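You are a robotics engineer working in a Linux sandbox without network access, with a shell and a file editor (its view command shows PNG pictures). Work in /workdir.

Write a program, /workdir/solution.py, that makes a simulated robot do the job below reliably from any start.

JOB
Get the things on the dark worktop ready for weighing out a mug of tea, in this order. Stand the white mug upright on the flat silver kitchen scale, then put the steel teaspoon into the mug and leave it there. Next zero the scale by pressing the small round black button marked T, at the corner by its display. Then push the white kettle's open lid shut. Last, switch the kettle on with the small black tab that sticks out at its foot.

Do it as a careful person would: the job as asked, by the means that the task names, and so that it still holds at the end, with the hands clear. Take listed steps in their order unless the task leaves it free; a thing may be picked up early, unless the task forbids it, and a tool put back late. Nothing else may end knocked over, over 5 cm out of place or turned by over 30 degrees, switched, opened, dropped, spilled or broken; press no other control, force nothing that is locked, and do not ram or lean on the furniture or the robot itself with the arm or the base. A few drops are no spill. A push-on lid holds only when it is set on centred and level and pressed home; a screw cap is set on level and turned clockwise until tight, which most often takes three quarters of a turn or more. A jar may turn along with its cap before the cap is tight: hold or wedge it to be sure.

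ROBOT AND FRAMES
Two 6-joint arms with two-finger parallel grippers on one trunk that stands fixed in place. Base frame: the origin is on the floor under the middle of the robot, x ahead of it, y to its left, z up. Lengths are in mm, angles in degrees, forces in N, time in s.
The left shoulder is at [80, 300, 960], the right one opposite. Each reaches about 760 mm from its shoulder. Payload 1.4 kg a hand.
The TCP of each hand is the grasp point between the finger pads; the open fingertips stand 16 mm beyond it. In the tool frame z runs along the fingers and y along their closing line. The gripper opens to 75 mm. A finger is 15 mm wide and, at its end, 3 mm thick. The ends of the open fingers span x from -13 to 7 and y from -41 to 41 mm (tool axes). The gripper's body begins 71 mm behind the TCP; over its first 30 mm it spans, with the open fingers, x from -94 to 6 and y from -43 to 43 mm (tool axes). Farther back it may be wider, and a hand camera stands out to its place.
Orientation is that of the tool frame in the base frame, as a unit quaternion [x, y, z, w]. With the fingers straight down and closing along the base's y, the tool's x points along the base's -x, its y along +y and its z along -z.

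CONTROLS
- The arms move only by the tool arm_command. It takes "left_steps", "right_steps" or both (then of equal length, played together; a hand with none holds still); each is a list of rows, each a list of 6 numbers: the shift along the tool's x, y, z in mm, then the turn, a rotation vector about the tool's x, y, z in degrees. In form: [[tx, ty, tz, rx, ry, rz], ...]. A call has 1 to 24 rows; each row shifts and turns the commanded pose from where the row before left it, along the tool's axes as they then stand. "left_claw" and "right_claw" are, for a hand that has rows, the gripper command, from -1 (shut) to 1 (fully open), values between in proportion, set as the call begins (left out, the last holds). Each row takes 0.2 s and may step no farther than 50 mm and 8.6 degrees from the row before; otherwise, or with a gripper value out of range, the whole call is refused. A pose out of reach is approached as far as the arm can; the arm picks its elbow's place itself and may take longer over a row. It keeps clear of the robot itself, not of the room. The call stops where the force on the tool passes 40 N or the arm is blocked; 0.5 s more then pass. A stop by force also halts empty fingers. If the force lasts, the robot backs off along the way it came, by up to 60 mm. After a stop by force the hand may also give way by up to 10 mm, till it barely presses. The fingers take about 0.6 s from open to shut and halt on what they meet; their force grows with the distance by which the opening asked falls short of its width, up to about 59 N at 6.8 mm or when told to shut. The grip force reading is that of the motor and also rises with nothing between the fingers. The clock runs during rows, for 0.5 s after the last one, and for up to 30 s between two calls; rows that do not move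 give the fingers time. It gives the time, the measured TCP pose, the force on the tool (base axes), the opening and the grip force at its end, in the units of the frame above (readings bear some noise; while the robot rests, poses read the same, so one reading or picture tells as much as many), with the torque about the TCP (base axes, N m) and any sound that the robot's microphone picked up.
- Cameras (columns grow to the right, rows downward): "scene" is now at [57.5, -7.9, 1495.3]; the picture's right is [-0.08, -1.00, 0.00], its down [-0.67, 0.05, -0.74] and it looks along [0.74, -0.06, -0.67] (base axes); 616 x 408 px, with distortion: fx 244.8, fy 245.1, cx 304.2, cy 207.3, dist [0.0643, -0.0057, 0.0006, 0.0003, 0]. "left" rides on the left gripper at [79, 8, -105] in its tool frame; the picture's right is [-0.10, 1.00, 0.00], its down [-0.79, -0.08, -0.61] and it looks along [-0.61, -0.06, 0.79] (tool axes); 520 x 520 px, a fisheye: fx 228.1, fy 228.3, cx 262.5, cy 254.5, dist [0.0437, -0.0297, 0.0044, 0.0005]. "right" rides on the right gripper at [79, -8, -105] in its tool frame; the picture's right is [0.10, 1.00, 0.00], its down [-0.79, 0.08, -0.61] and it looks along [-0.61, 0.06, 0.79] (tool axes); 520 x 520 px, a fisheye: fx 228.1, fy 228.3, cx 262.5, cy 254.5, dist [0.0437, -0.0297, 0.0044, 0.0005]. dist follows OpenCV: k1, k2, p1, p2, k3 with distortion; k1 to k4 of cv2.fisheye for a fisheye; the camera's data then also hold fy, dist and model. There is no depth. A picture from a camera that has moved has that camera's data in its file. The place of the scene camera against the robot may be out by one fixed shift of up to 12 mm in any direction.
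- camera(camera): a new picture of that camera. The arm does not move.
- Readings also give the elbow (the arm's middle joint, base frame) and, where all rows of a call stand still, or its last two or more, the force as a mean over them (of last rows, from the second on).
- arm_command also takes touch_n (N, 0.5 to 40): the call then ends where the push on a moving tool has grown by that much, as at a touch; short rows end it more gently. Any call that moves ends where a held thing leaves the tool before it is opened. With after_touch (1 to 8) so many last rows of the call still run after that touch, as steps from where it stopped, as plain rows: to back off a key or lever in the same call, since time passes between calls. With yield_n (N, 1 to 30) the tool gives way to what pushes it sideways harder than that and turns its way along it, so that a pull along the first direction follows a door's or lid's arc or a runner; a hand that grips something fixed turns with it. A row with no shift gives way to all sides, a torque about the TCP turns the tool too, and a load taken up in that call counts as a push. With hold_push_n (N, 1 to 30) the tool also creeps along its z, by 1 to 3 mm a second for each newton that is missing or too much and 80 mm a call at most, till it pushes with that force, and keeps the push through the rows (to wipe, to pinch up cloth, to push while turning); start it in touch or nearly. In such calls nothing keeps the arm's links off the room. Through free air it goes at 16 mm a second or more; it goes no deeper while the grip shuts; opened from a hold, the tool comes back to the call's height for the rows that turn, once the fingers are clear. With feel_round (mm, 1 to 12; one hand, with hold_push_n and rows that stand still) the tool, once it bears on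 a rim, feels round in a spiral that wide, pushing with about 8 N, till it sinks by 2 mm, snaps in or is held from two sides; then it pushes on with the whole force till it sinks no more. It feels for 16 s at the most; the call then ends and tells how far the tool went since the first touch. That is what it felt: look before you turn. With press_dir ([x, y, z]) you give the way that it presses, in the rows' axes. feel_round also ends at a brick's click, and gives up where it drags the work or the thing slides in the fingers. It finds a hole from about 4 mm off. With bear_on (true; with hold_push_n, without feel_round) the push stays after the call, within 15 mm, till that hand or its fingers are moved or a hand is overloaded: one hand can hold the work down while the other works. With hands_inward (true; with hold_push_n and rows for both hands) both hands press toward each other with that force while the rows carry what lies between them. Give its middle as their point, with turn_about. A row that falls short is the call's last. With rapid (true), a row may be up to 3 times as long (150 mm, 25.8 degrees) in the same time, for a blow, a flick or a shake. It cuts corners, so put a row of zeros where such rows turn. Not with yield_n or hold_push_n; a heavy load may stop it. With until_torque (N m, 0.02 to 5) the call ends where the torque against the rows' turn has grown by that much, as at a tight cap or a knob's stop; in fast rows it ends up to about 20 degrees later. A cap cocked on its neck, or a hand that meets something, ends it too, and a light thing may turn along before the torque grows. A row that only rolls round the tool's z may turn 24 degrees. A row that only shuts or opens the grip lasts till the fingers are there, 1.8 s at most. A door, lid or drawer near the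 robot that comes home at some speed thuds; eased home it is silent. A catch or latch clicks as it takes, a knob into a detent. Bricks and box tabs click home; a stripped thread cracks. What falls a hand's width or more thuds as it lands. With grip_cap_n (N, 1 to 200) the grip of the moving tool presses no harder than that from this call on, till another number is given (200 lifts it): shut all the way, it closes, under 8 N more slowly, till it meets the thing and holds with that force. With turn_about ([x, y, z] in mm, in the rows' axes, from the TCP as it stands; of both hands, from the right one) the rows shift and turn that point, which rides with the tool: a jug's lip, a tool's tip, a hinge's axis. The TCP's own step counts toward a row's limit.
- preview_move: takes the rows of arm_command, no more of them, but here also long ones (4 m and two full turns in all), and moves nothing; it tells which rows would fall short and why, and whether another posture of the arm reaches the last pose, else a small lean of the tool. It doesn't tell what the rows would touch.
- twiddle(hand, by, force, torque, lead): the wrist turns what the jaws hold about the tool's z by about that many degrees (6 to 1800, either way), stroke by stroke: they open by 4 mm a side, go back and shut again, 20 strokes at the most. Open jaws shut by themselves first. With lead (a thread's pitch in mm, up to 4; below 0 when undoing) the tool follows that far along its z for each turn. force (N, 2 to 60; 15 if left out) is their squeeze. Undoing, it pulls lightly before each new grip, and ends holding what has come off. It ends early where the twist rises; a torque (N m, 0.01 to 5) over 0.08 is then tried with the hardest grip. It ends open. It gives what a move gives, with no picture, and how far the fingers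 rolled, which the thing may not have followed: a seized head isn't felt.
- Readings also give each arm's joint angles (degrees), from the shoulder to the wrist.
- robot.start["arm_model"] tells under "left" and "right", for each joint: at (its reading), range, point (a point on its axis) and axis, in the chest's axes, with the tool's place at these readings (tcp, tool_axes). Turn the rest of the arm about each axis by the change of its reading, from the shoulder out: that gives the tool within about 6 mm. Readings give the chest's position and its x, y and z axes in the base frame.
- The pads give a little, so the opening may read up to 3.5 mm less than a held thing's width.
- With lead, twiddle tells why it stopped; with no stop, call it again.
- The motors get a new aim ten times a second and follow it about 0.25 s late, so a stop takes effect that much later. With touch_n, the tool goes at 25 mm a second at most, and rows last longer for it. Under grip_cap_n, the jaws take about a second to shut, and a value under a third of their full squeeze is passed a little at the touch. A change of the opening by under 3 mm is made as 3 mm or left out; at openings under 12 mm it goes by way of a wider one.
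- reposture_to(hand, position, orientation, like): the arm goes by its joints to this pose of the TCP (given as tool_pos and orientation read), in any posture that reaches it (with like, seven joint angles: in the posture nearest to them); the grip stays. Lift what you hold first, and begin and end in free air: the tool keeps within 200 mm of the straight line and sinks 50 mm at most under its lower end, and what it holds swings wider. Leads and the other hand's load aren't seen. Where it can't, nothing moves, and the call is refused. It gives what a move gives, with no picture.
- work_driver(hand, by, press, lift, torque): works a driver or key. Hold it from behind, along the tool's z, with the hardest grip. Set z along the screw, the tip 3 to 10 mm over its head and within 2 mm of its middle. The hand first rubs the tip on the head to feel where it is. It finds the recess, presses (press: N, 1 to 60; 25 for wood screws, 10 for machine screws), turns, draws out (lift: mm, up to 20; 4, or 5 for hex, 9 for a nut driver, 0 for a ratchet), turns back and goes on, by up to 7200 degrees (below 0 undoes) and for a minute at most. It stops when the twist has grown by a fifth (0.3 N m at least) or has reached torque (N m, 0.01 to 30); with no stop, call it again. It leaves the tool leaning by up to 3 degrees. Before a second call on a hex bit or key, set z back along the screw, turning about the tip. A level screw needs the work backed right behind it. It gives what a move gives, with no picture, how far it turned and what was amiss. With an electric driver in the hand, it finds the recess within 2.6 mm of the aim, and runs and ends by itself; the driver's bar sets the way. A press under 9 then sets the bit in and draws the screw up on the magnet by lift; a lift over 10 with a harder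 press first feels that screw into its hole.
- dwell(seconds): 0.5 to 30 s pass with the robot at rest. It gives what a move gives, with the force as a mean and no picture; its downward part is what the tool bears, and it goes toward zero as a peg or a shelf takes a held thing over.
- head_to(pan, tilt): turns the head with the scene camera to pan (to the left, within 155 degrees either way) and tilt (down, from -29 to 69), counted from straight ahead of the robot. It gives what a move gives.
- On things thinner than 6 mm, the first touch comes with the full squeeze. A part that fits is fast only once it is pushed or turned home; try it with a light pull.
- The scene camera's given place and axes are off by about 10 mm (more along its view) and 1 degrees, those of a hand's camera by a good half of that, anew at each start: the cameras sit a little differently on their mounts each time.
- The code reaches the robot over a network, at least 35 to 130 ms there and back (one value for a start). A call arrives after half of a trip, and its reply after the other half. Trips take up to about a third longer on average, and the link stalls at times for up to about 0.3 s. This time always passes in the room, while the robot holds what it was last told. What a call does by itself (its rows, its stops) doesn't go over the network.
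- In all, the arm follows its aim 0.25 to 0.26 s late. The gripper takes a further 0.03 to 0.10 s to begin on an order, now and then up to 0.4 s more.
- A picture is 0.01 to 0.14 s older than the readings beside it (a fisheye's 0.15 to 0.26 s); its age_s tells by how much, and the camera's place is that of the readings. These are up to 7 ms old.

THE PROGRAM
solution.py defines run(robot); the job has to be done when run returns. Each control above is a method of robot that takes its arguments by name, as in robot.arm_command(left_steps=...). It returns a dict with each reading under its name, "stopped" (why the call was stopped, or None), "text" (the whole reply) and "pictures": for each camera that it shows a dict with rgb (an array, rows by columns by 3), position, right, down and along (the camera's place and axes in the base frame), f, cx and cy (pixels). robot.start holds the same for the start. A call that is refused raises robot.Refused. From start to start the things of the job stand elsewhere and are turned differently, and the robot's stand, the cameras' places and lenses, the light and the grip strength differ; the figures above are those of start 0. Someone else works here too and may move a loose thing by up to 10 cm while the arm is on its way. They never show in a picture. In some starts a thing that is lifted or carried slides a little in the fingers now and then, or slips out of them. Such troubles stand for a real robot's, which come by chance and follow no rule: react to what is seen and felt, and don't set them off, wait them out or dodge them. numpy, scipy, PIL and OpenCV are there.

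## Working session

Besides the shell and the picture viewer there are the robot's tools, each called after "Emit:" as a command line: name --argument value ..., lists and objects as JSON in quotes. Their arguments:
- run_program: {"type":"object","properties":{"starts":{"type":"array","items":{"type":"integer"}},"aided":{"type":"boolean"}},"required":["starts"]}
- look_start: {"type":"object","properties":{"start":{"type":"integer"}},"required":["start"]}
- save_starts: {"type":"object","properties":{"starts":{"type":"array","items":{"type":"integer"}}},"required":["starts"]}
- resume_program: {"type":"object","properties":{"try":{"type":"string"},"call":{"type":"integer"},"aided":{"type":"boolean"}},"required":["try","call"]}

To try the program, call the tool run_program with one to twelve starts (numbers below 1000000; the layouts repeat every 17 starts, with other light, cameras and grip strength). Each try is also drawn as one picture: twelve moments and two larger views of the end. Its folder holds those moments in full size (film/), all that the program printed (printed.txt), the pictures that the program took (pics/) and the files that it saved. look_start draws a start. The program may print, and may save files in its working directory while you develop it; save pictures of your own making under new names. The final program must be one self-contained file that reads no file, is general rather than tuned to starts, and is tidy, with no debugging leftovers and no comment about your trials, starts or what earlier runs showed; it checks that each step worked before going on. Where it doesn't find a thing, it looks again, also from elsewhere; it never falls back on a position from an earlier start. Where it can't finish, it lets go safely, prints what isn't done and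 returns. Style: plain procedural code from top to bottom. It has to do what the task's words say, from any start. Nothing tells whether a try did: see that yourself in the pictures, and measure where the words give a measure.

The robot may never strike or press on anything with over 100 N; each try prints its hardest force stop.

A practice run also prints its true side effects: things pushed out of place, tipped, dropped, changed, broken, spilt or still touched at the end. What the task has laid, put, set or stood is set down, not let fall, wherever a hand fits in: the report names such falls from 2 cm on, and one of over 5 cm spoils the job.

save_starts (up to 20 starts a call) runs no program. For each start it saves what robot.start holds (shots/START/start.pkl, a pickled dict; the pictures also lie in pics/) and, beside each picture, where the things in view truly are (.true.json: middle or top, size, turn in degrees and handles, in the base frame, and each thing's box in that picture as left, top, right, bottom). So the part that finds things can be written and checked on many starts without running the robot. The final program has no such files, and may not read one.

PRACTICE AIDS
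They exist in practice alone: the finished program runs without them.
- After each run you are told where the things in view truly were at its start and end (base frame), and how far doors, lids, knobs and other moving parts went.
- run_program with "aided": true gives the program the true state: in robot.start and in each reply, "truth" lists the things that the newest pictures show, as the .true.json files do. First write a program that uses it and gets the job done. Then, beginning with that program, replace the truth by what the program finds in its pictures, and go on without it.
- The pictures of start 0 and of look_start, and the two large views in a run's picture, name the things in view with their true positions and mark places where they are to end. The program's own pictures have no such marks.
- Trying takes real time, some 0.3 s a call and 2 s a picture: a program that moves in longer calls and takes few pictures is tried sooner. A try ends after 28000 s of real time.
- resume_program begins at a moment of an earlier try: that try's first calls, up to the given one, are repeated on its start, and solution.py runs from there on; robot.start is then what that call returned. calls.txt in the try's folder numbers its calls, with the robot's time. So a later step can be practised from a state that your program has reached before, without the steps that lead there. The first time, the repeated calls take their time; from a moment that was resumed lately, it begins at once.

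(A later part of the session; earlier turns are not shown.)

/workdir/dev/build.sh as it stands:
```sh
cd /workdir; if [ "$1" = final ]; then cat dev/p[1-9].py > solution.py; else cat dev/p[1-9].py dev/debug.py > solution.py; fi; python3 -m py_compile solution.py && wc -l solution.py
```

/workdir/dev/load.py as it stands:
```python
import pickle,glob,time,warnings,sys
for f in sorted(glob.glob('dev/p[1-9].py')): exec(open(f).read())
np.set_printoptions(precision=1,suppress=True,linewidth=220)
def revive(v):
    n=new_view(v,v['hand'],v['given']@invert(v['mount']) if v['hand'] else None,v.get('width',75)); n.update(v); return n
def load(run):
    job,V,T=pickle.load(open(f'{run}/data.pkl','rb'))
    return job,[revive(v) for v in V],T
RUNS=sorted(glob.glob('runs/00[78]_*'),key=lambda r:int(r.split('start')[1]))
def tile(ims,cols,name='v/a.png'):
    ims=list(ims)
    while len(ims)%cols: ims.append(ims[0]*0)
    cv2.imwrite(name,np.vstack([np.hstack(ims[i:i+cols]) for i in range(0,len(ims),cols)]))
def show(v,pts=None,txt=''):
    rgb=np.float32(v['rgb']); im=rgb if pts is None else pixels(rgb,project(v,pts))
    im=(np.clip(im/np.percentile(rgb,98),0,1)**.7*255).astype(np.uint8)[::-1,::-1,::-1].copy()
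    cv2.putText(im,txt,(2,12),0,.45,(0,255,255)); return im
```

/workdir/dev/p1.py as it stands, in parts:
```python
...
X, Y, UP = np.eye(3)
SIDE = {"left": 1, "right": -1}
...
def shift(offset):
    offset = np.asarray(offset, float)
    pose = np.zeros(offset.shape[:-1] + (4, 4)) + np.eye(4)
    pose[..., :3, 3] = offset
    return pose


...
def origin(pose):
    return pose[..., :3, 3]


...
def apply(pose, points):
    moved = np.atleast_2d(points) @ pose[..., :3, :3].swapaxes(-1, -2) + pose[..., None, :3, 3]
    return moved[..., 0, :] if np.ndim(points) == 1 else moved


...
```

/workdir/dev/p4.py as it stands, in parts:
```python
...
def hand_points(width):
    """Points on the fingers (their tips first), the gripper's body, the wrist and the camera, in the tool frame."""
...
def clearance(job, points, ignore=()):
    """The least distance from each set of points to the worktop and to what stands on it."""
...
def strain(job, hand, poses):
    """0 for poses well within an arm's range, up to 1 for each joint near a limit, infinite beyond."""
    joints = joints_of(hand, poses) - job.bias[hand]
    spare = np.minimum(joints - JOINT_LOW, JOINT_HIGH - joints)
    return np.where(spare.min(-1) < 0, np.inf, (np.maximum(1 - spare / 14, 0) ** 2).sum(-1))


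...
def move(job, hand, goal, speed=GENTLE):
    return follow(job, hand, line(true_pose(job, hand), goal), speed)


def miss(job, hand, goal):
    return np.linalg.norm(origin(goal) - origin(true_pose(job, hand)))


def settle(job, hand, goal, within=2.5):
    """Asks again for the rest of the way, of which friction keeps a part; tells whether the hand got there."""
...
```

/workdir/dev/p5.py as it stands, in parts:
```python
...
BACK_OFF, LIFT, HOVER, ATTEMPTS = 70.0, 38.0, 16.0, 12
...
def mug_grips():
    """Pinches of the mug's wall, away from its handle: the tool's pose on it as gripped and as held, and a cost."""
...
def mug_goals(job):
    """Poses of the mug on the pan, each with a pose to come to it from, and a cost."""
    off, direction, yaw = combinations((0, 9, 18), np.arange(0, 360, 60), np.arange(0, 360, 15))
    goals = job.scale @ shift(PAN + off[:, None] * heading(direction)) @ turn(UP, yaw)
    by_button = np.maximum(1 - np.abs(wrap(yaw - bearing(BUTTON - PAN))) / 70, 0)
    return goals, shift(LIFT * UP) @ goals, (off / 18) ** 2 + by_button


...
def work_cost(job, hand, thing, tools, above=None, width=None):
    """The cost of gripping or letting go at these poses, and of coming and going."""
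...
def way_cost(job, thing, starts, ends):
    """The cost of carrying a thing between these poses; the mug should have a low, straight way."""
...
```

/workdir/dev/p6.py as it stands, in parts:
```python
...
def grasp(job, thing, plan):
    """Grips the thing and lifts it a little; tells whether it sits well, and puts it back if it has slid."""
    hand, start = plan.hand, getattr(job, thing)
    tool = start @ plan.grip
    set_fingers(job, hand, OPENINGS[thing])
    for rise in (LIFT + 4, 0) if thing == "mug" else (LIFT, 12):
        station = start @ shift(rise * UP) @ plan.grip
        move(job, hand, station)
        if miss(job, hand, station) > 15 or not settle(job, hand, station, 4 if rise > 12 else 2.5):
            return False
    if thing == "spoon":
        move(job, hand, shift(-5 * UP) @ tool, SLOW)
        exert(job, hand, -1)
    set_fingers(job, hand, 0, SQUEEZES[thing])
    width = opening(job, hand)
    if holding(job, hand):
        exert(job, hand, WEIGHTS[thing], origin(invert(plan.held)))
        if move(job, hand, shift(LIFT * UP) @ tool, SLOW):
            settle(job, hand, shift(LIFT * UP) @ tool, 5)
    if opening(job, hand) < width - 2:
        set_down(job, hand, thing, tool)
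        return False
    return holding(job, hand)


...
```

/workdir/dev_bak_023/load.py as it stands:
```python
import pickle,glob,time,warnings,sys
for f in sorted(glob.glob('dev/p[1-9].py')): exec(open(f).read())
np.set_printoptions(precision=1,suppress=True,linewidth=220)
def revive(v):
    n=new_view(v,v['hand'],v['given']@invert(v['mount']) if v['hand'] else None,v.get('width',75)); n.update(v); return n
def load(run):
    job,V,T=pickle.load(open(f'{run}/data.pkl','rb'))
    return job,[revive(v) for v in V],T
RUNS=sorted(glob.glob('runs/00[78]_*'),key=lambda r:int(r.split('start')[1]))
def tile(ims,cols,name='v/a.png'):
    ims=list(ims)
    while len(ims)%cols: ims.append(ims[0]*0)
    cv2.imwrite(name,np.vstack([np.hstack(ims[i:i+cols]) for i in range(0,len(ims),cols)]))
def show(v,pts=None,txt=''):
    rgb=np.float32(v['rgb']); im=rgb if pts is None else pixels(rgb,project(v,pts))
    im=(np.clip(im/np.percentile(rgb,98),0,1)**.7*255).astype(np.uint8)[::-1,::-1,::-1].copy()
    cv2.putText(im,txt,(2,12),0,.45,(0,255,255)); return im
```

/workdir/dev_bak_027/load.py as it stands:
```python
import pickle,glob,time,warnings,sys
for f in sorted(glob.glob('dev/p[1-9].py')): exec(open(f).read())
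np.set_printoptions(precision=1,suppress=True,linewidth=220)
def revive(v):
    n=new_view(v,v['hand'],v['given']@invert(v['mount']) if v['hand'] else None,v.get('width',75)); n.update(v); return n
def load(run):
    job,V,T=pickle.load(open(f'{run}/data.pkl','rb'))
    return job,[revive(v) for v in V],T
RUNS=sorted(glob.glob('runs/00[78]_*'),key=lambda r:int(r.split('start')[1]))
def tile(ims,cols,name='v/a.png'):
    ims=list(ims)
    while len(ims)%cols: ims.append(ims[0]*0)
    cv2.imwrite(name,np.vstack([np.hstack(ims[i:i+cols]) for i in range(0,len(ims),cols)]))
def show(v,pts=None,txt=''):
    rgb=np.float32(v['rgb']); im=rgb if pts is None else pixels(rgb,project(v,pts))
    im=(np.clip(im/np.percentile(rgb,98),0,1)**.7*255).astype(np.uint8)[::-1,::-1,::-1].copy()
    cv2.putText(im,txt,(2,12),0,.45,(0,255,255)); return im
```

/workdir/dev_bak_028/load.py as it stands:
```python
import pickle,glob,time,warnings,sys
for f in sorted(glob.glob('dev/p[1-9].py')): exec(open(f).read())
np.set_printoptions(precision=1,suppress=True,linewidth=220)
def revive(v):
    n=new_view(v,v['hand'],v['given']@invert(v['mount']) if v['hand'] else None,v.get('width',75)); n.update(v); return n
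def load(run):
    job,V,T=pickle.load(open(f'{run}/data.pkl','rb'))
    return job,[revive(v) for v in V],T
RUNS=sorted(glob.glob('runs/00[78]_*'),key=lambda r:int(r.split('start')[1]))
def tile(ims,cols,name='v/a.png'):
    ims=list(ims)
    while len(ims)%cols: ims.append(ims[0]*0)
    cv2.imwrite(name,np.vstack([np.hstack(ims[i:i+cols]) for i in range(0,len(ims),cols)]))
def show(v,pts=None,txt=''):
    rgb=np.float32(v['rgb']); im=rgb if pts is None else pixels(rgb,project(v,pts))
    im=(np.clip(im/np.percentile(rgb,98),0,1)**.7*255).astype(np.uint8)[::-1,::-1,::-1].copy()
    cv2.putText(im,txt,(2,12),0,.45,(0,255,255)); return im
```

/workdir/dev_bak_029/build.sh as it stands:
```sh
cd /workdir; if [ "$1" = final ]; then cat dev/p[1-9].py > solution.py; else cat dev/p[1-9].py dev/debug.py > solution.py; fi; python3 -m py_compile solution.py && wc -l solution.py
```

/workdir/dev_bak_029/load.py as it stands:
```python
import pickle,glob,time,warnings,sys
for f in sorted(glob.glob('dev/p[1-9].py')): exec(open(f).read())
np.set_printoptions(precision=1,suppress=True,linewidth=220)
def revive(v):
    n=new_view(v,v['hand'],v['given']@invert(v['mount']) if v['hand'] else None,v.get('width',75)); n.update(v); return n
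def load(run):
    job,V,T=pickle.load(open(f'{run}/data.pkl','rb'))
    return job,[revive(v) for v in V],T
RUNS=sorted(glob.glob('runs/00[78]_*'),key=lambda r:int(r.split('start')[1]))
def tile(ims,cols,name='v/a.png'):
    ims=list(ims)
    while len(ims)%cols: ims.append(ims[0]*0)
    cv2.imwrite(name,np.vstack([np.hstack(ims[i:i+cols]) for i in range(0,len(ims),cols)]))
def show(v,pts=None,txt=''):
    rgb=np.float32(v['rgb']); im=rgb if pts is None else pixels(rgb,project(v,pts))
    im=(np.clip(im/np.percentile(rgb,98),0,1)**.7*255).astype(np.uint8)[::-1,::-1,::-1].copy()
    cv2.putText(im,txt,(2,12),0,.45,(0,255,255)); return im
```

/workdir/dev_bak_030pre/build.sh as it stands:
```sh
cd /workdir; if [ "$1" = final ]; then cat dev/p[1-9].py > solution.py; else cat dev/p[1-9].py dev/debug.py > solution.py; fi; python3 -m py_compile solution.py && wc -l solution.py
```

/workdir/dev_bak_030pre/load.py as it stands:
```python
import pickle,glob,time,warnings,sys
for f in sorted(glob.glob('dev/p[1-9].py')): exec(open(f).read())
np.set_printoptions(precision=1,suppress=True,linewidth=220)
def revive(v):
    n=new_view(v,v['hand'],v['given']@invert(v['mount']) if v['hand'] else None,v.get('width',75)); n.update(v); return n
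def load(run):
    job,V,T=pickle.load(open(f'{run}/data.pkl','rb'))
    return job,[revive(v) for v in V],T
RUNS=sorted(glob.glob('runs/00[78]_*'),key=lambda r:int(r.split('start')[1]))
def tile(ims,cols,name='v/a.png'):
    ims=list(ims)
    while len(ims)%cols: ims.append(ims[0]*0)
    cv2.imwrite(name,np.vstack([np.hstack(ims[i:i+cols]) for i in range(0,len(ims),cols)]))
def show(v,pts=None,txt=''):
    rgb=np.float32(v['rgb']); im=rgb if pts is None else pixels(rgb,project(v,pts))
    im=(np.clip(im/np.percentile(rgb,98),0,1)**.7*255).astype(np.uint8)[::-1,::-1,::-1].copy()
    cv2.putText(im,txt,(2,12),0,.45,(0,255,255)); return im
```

Emit:
run_program --starts '[111,113,116,117,119,121]'

```text
start 111: the program ran to its end; ended at 169 s after 69 calls; force stops 0; side effects: tea mug tipped; picture: runs/032_start111/film.png
truly, at the start (base frame, mm): mug middle [529.0, -482.0, 957.0], turned -138.0 degrees; kitchen scale pan top [587.0, 42.0, 928.0], turned 180.0 degrees; teaspoon middle [469.0, -233.0, 917.0], turned 66.0 degrees; tea mug top [542.0, -470.0, 917.0], turned -138.0 degrees; kitchen scale tare button middle [532.0, 146.0, 929.0], slid to -0.0 (shut 0.0, open 2.0); kettle lid middle [713.0, -305.0, 1182.0], turned to 82.0 degrees (shut 0.0, open 82.0); kettle switch middle [615.0, -307.0, 948.0], turned to 0.0 degrees (shut 0.0, open 14.0); kitchen scale middle [587.0, 60.0, 919.0], turned 180.0 degrees
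truly, at the end (base frame, mm): mug middle [565.0, -189.0, 966.0], turned 11.0 degrees; kitchen scale pan top [587.0, 42.0, 928.0], turned 180.0 degrees; teaspoon middle [469.0, -233.0, 917.0], turned 66.0 degrees; tea mug top [573.0, -228.0, 947.0], turned 11.0 degrees; kitchen scale tare button middle [532.0, 146.0, 929.0], slid to -0.0 (shut 0.0, open 2.0); kettle lid middle [713.0, -305.0, 1182.0], turned to 82.0 degrees (shut 0.0, open 82.0); kettle switch middle [615.0, -307.0, 948.0], turned to 0.0 degrees (shut 0.0, open 14.0); dial middle [700.0, -480.0, 958.0], turned to 0.0 degrees (shut 0.0, open 355.0); kitchen timer middle [700.0, -480.0, 927.0], turned -90.0 degrees
truly, parts that move: kitchen scale tare button slides from 0 (shut) to 2 (open) mm: -0 at the start, -0 to -0 on the way, -0 at the end; kettle lid turns from 0 (shut) to 82 (open) degrees: 82 at the start, 82 to 82 on the way, 82 at the end; kettle switch turns from 0 (shut) to 14 (open) degrees: 0 at the start, 0 to 0 on the way, 0 at the end; dial turns from 0 (shut) to 355 (open) degrees: 0 at the start, 0 to 0 on the way, 0 at the end; top sink counter drawer slides from 0 (shut) to 475 (open) mm: 0 at the start, 0 to 0 on the way, 0 at the end; second sink counter drawer slides from 0 (shut) to 475 (open) mm: 0 at the start, 0 to 0 on the way, 0 at the end
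Stopped: neither arm can move the mug. Not done: stand the mug on the scale, put the spoon into the mug, zero the scale, shut the kettle's lid, switch the kettle on.

start 113: the program ran to its end; ended at 393 s after 182 calls; force stops 0; side effects: none; picture: runs/032_start113/film.png
truly, at the start (base frame, mm): mug middle [506.0, -484.0, 957.0], turned -6.0 degrees; kitchen scale pan top [587.0, 42.0, 928.0], turned 180.0 degrees; teaspoon middle [499.0, -253.0, 917.0], turned -72.0 degrees; kitchen scale tare button middle [532.0, 146.0, 929.0], slid to -0.0 (shut 0.0, open 2.0); kettle lid middle [713.0, -305.0, 1182.0], turned to 82.0 degrees (shut 0.0, open 82.0); kettle switch middle [615.0, -307.0, 948.0], turned to 0.0 degrees (shut 0.0, open 14.0); kitchen scale middle [587.0, 60.0, 919.0], turned 180.0 degrees
truly, at the end (base frame, mm): mug middle [604.0, 46.0, 975.0], turned 39.0 degrees; kitchen scale pan top [587.0, 42.0, 928.0], turned 180.0 degrees; teaspoon middle [499.0, -253.0, 917.0], turned -72.0 degrees; tea mug top [590.0, 35.0, 935.0], turned 39.0 degrees; kitchen scale tare button middle [532.0, 146.0, 929.0], slid to -0.0 (shut 0.0, open 2.0); kettle lid middle [713.0, -305.0, 1182.0], turned to 82.0 degrees (shut 0.0, open 82.0); kettle switch middle [615.0, -307.0, 948.0], turned to 0.0 degrees (shut 0.0, open 14.0); dial middle [700.0, -480.0, 958.0], turned to 0.0 degrees (shut 0.0, open 355.0); kitchen timer middle [700.0, -480.0, 927.0], turned -90.0 degrees
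truly, parts that move: kitchen scale tare button slides from 0 (shut) to 2 (open) mm: -0 at the start, -0 to -0 on the way, -0 at the end; kettle lid turns from 0 (shut) to 82 (open) degrees: 82 at the start, 82 to 82 on the way, 82 at the end; kettle switch turns from 0 (shut) to 14 (open) degrees: 0 at the start, 0 to 0 on the way, 0 at the end; dial turns from 0 (shut) to 355 (open) degrees: 0 at the start, 0 to 0 on the way, 0 at the end; top sink counter drawer slides from 0 (shut) to 475 (open) mm: 0 at the start, 0 to 0 on the way, 0 at the end; second sink counter drawer slides from 0 (shut) to 475 (open) mm: 0 at the start, 0 to 0 on the way, 0 at the end
Stopped: practice ends here. Not done: put the spoon into the mug, zero the scale, shut the kettle's lid, switch the kettle on.

start 116: the program ran to its end; ended at 261 s after 109 calls; force stops 0; side effects: none; picture: runs/032_start116/film.png
truly, at the start (base frame, mm): mug middle [565.0, -306.0, 957.0], turned -19.0 degrees; kitchen scale pan top [637.0, 192.0, 928.0], turned 180.0 degrees; teaspoon middle [495.0, -48.0, 917.0], turned 97.0 degrees; tea mug top [548.0, -300.0, 917.0], turned -19.0 degrees; kitchen scale tare button middle [582.0, 296.0, 929.0], slid to -0.0 (shut 0.0, open 2.0); kettle lid middle [763.0, -155.0, 1182.0], turned to 82.0 degrees (shut 0.0, open 82.0); kettle switch middle [665.0, -157.0, 948.0], turned to 0.0 degrees (shut 0.0, open 14.0); kitchen scale middle [637.0, 210.0, 919.0], turned 180.0 degrees
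truly, at the end (base frame, mm): mug middle [633.0, 191.0, 975.0], turned -161.0 degrees; kitchen scale pan top [638.0, 192.0, 928.0], turned -180.0 degrees; teaspoon middle [495.0, -48.0, 917.0], turned 97.0 degrees; tea mug top [650.0, 197.0, 935.0], turned -161.0 degrees; kitchen scale tare button middle [583.0, 296.0, 929.0], slid to -0.0 (shut 0.0, open 2.0); kettle lid middle [763.0, -155.0, 1182.0], turned to 82.0 degrees (shut 0.0, open 82.0); kettle switch middle [665.0, -157.0, 948.0], turned to 0.0 degrees (shut 0.0, open 14.0); kitchen scale middle [638.0, 210.0, 919.0], turned -180.0 degrees
truly, parts that move: kitchen scale tare button slides from 0 (shut) to 2 (open) mm: -0 at the start, -0 to -0 on the way, -0 at the end; kettle lid turns from 0 (shut) to 82 (open) degrees: 82 at the start, 82 to 82 on the way, 82 at the end; kettle switch turns from 0 (shut) to 14 (open) degrees: 0 at the start, 0 to 0 on the way, 0 at the end; top sink counter drawer slides from 0 (shut) to 475 (open) mm: 0 at the start, 0 to 0 on the way, 0 at the end; dial turns from 0 (shut) to 355 (open) degrees: 0 at the start, 0 to 0 on the way, 0 at the end; second sink counter drawer slides from 0 (shut) to 475 (open) mm: 0 at the start, 0 to 0 on the way, 0 at the end
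Stopped: practice ends here. Not done: put the spoon into the mug, zero the scale, shut the kettle's lid, switch the kettle on.

start 117: the program ran to its end; ended at 214 s after 93 calls; force stops 0; side effects: none; picture: runs/032_start117/film.png
truly, at the start (base frame, mm): mug middle [485.0, -418.0, 957.0], turned -80.0 degrees; kitchen scale pan top [587.0, 42.0, 928.0], turned 180.0 degrees; teaspoon middle [494.0, -265.0, 917.0], turned 79.0 degrees; tea mug top [482.0, -400.0, 917.0], turned -80.0 degrees; kitchen scale tare button middle [532.0, 146.0, 929.0], slid to -0.0 (shut 0.0, open 2.0); kettle lid middle [713.0, -305.0, 1182.0], turned to 82.0 degrees (shut 0.0, open 82.0); kettle switch middle [615.0, -307.0, 948.0], turned to 0.0 degrees (shut 0.0, open 14.0); kitchen scale middle [587.0, 60.0, 919.0], turned 180.0 degrees
truly, at the end (base frame, mm): mug middle [606.0, 29.0, 975.0], turned 8.0 degrees; kitchen scale pan top [588.0, 42.0, 928.0], turned 180.0 degrees; teaspoon middle [491.0, -264.0, 917.0], turned 73.0 degrees; tea mug top [588.0, 27.0, 935.0], turned 8.0 degrees; kitchen scale tare button middle [533.0, 146.0, 929.0], slid to -0.0 (shut 0.0, open 2.0); kettle lid middle [713.0, -305.0, 1182.0], turned to 82.0 degrees (shut 0.0, open 82.0); kettle switch middle [615.0, -307.0, 948.0], turned to 0.0 degrees (shut 0.0, open 14.0); dial middle [700.0, -480.0, 958.0], turned to 0.0 degrees (shut 0.0, open 355.0); kitchen timer middle [700.0, -480.0, 927.0], turned -90.0 degrees
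truly, parts that move: kitchen scale tare button slides from 0 (shut) to 2 (open) mm: -0 at the start, -0 to -0 on the way, -0 at the end; kettle lid turns from 0 (shut) to 82 (open) degrees: 82 at the start, 82 to 82 on the way, 82 at the end; kettle switch turns from 0 (shut) to 14 (open) degrees: 0 at the start, 0 to 0 on the way, 0 at the end; dial turns from 0 (shut) to 355 (open) degrees: 0 at the start, 0 to 0 on the way, 0 at the end; top sink counter drawer slides from 0 (shut) to 475 (open) mm: 0 at the start, 0 to 0 on the way, 0 at the end; second sink counter drawer slides from 0 (shut) to 475 (open) mm: 0 at the start, 0 to 0 on the way, 0 at the end
Stopped: practice ends here. Not done: put the spoon into the mug, zero the scale, shut the kettle's lid, switch the kettle on.

start 119: the program ran to its end; ended at 294 s after 135 calls; force stops 0; side effects: none; picture: runs/032_start119/film.png
truly, at the start (base frame, mm): mug middle [614.0, -355.0, 957.0], turned 142.0 degrees; kitchen scale pan top [637.0, 192.0, 928.0], turned 180.0 degrees; teaspoon middle [599.0, -126.0, 917.0], turned -134.0 degrees; tea mug top [628.0, -366.0, 917.0], turned 142.0 degrees; kitchen scale tare button middle [582.0, 296.0, 929.0], slid to -0.0 (shut 0.0, open 2.0); kettle lid middle [763.0, -155.0, 1182.0], turned to 82.0 degrees (shut 0.0, open 82.0); kettle switch middle [665.0, -157.0, 948.0], turned to 0.0 degrees (shut 0.0, open 14.0); kitchen scale middle [637.0, 210.0, 919.0], turned 180.0 degrees
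truly, at the end (base frame, mm): mug middle [639.0, 187.0, 975.0], turned -114.0 degrees; kitchen scale pan top [638.0, 192.0, 928.0], turned -180.0 degrees; teaspoon middle [599.0, -126.0, 917.0], turned -134.0 degrees; tea mug top [646.0, 203.0, 935.0], turned -114.0 degrees; kitchen scale tare button middle [583.0, 296.0, 929.0], slid to -0.0 (shut 0.0, open 2.0); kettle lid middle [763.0, -155.0, 1182.0], turned to 82.0 degrees (shut 0.0, open 82.0); kettle switch middle [665.0, -157.0, 948.0], turned to 0.0 degrees (shut 0.0, open 14.0)
truly, parts that move: kitchen scale tare button slides from 0 (shut) to 2 (open) mm: -0 at the start, -0 to -0 on the way, -0 at the end; kettle lid turns from 0 (shut) to 82 (open) degrees: 82 at the start, 82 to 82 on the way, 82 at the end; kettle switch turns from 0 (shut) to 14 (open) degrees: 0 at the start, 0 to 0 on the way, 0 at the end; top sink counter drawer slides from 0 (shut) to 475 (open) mm: 0 at the start, 0 to 0 on the way, 0 at the end; dial turns from 0 (shut) to 355 (open) degrees: 0 at the start, 0 to 0 on the way, 0 at the end; second sink counter drawer slides from 0 (shut) to 475 (open) mm: 0 at the start, 0 to 0 on the way, 0 at the end
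Stopped: practice ends here. Not done: put the spoon into the mug, zero the scale, shut the kettle's lid, switch the kettle on.

start 121: the program ran to its end; ended at 165 s after 66 calls; force stops 0; side effects: tea mug tipped; picture: runs/032_start121/film.png
truly, at the start (base frame, mm): mug middle [513.0, -378.0, 957.0], turned 23.0 degrees; kitchen scale pan top [587.0, 42.0, 928.0], turned 180.0 degrees; teaspoon middle [553.0, -229.0, 917.0], turned 98.0 degrees; tea mug top [497.0, -385.0, 917.0], turned 23.0 degrees; kitchen scale tare button middle [532.0, 146.0, 929.0], slid to -0.0 (shut 0.0, open 2.0); kettle lid middle [713.0, -305.0, 1182.0], turned to 82.0 degrees (shut 0.0, open 82.0); kettle switch middle [615.0, -307.0, 948.0], turned to 0.0 degrees (shut 0.0, open 14.0); kitchen scale middle [587.0, 60.0, 919.0], turned 180.0 degrees
truly, at the end (base frame, mm): mug middle [504.0, -275.0, 941.0], turned -55.0 degrees; kitchen scale pan top [587.0, 42.0, 928.0], turned 180.0 degrees; teaspoon middle [544.0, -265.0, 917.0], turned 47.0 degrees; tea mug top [528.0, -239.0, 948.0], turned -55.0 degrees; kitchen scale tare button middle [532.0, 146.0, 929.0], slid to -0.0 (shut 0.0, open 2.0); kettle lid middle [713.0, -305.0, 1182.0], turned to 82.0 degrees (shut 0.0, open 82.0); kettle switch middle [615.0, -307.0, 948.0], turned to 0.0 degrees (shut 0.0, open 14.0); dial middle [700.0, -480.0, 958.0], turned to 0.0 degrees (shut 0.0, open 355.0); kitchen timer middle [700.0, -480.0, 927.0], turned -90.0 degrees
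truly, parts that move: kitchen scale tare button slides from 0 (shut) to 2 (open) mm: -0 at the start, -0 to -0 on the way, -0 at the end; kettle lid turns from 0 (shut) to 82 (open) degrees: 82 at the start, 82 to 82 on the way, 82 at the end; kettle switch turns from 0 (shut) to 14 (open) degrees: 0 at the start, 0 to 0 on the way, 0 at the end; dial turns from 0 (shut) to 355 (open) degrees: 0 at the start, 0 to 0 on the way, 0 at the end; top sink counter drawer slides from 0 (shut) to 475 (open) mm: 0 at the start, 0 to 0 on the way, 0 at the end; second sink counter drawer slides from 0 (shut) to 475 (open) mm: 0 at the start, 0 to 0 on the way, 0 at the end
Stopped: neither arm can move the mug. Not done: stand the mug on the scale, put the spoon into the mug, zero the scale, shut the kettle's lid, switch the kettle on.
```

```bash
cd /workdir && python3 dev/brief.py 'runs/032_*' | sed 's/Not done.*//' | cut -c1-600
```

```text
032_start111 | mu rF 2.6 DROP at 552 -244 45 toward 72 TILT 86 to 110 TILT 86 to 109 Stopped: neither arm can move the mug. 
032_start113 | mu rh 3.9 GRASP-FAIL | mu rh 3.9 NOTSEEN | mu rh 4.1 DROP at 545 -366 41 toward 260 TILT 89 to -143 TILT 87 to -145 | mu rh 3.9 | mu lF 0.6 Stopped: practice ends here. 
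032_start116 | mu rh 3.7 DROP at 563 -39 38 toward 121 TILT 89 to 158 TILT 91 to 158 | mu lF 2.3 Stopped: practice ends here. 
032_start117 | mu rF 2.1 <#38 tip[538.3 -303.4 125.3] the held thing left the tool> DROP at 528 -203 45 toward 86 | mu rF 2.0 Stopped: practice ends here. 
032_start119 | mu rh 4.0 DROP at 630 -272 35 toward 129 | mu rh 3.8 | mu lF 0.7 Stopped: practice ends here. 
032_start121 | mu rh 4.1 DROP at 514 -157 37 toward 293 TILT 89 to -145 TILT 91 to -144 Stopped: neither arm can move the mug. 
```

```bash
cd /workdir && sed -n 28,60p runs/032_start113/log.txt | cut -c1-150; cat > dev/t2.py <<'EOF'
exec(open('dev/load.py').read())
for r in ('032_start111','032_start121'):
    job=pickle.load(open('runs/%s/data.pkl'%r,'rb'))[0]
    start=job.mug; grips,held,gc=mug_grips(); print(r,origin(start),start[:3,2],start[:3,0],origin(job.spoon))
    for hand in SIDE:
        tools=start@grips
        a=np.isfinite(strain(job,hand,tools)); b=np.isfinite(work_cost(job,hand,'mug',tools))
        fr=np.min([clearance(job,apply(start@shift(z*UP)@grips,hand_points(46)),('mug',)) for z in (19,38)],0)
        print(hand,a.sum(),b.sum(),fr[b], 'behind ok',(a&np.isfinite(strain(job,hand,tools@shift(-70*UP)))).sum(),'above ok',(a&np.isfinite(strain(job,hand,shift(38*UP)@tools))).sum(),clearance(job,apply(tools[a],hand_points(46)),('mug',)))
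    goals=mug_goals(job)[0]; print('way',np.isfinite(way_cost(job,'mug',start,goals)).sum())
EOF
python3 dev/t2.py
```

```text
  #28 t75 r  tip[450.3 -446.5 116.5] F-1 lag[5 0 -0 0 -0 1] w75.0 g0    miss[-5 -0 0]
  #30 LOOK 7 right drift[0.4 -1.8 -0.1 0.5 -0.0 -0.3]
  seen_in_place 
  = [498 -478 908 yaw -6] (0.1s)
  grasp 
    #31 t79 r W46 tip[451.5 -448.0 116.6] F-1 lag[4 0 -0 0 -0 0] w45.9 g0   
    #32 t81 r  tip[500.0 -438.2 107.9] F-2 lag[5 -1 0 -0 -0 -0] w45.9 g0    miss[-2 1 -1]
    #33 t83 r  tip[506.4 -439.9 74.8] F1 lag[1 -0 -7 0 1 -0] w45.9 g0    miss[4 -0 8]
    #34 t85 r  tip[503.7 -438.9 63.1] F1 lag[-0 -1 -3 0 0 -0] w45.9 g0    miss[1 0 -5]
    #35 t86 r  tip[502.1 -439.9 62.5] F-1 lag[-0 -0 1 0 0 -0] w45.9 g0    miss[0 -1 -4]
    #36 t88 r  tip[500.3 -438.8 62.1] F-2 lag[1 -1 5 -0 -1 -0] w45.9 g0    miss[-1 1 -4]
    #37 t89 r  tip[501.2 -439.4 64.6] F-3 lag[1 -1 6 -0 -1 -0] w45.9 g0    miss[-0 -0 -1]
    #38 t92 r W0 tip[501.4 -439.4 65.0] F-0 lag[1 -1 6 -0 -1 0] w9.6 g59   
    #39 t93 r  tip[501.4 -440.0 65.8] F-5 lag[1 -0 5 -0 -1 0] w9.6 g59    EXERT 3.0
    #40 t96 r  tip[501.6 -439.9 104.7] F-5 lag[2 0 5 -0 -1 -0] w5.6 g59    miss[-0 -1 -0]
    #41 t99 r  tip[511.7 -442.0 86.2] F3 lag[-8 3 -18 1 3 -0] w5.6 g59    miss[9 -2 22]
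    #42 t101 r  tip[510.9 -441.7 85.2] F6 lag[-7 3 -17 1 3 -0] w5.6 g60    EXERT -0.5
  = False (0.1s)
  #43 t103 r  tip[510.9 -441.6 85.2] F4 lag[-7 3 -17 1 3 -0] w5.6 g59    EXERT 0.0
  #44 t105 r W13 tip[510.1 -442.0 82.7] F2 lag[-6 3 -15 1 3 -0] w14.6 g0   
  #45 t107 r W46 tip[506.2 -440.4 76.1] F0 lag[-3 2 -9 1 1 -0] w45.6 g0   
  #46 t110 r  tip[453.8 -445.5 117.0] F-2 lag[-1 -0 8 -0 -1 0] w45.6 g0    miss[-1 2 -17]
  #47 t112 r W75 tip[453.8 -445.8 117.2] F-1 lag[-1 -0 8 -0 -1 0] w74.7 g0   
  search mug near 511 -481 908
    #48 t114 r  tip[510.8 -473.6 147.1] F-4 lag[2 -0 -3 0 0 -0] w74.7 g0    miss[-2 0 3]
    #50 LOOK 8 right drift[0.1 -0.2 -1.1 0.1 -0.2 -0.1]
    #51 t118 r  tip[489.9 -482.9 138.4] F-0 lag[-1 0 3 0 -0 0] w74.7 g0    miss[1 -0 -3]
    #53 LOOK 9 right drift[1.6 -0.1 -1.4 0.7 0.0 0.2]
    #54 t123 r  tip[427.7 -445.1 162.7] F-4 lag[81 -12 -24 -15 -11 -45] w74.7 g0   
    #55 t127 r  tip[505.5 -453.9 145.2] F-6 lag[4 -5 -3 -0 0 -0] w74.7 g0    miss[-4 5 3]
    #57 LOOK 10 right drift[1.9 3.5 -1.2 -0.5 -0.0 0.2]
  = [508 -478 908 yaw 0] (1.2s)
  plan_transfer mug[508 -478 908 yaw 0]
032_start111 [ 583.9 -236.9  944.6] [-0.3  0.9  0.1] [ 0.1 -0.   1. ] [ 476.5 -233.4  908.2]
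left 24 0 [] behind ok 11 above ok 24 [-106.8 -111.8 -106.2  -90.3  -95.6  -65.2  -69.   -77.2  -85.7  -56.4  -58.1  -59.7  -60.9  -55.7  -48.2  -45.7  -43.8  -42.9  -62.4  -49.7  -40.4  -88.3  -84.4  -62. ]
right 27 0 [] behind ok 22 above ok 23 [-56.4 -58.1 -59.7 -48.2 -45.7 -43.8 -42.9 -49.7 -40.4 -31.6 -26.3 -46.5 -32.1 -18.9 -18.5 -37.  -19.7 -10.8 -10.4 -28.5  -8.5  -6.5  -4.  -14.8   0.8   1.4   1.8]
way 432
032_start121 [ 549.1 -230.1  947.5] [-0.8 -0.6 -0. ] [ 0.5 -0.7 -0.5] [ 570.7 -223.5  906.7]
left 0 0 [] behind ok 0 above ok 0 []
right 7 0 [] behind ok 0 above ok 7 [ 12.   16.5  21.1  24.7  13.2 -51.3 -47.7]
way 432
```

```bash
cd /workdir && python3 - <<'EOF'
s=open('dev/p6.py').read()
s=s.replace('''    for rise in (LIFT + 4, 0) if thing == "mug" else (LIFT, 12):
        station = start @ shift(rise * UP) @ plan.grip
        move(job, hand, station)
        if miss(job, hand, station) > 15 or not settle(job, hand, station, 4 if rise > 12 else 2.5):
''','''    for rise, within in ((LIFT, 4), (0 if thing == "mug" else 12, 2.5)):
        station = start @ shift(rise * UP) @ plan.grip
        move(job, hand, station)
        if miss(job, hand, station) > 15 or not settle(job, hand, station, within):
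''')
open('dev/p6.py','w').write(s)
EOF
awk 'length>120' dev/p[1-9].py; sh dev/build.sh; rm -rf dev_bak_030pre; cp -r dev dev_bak_033
```

```text
1567 solution.py
```

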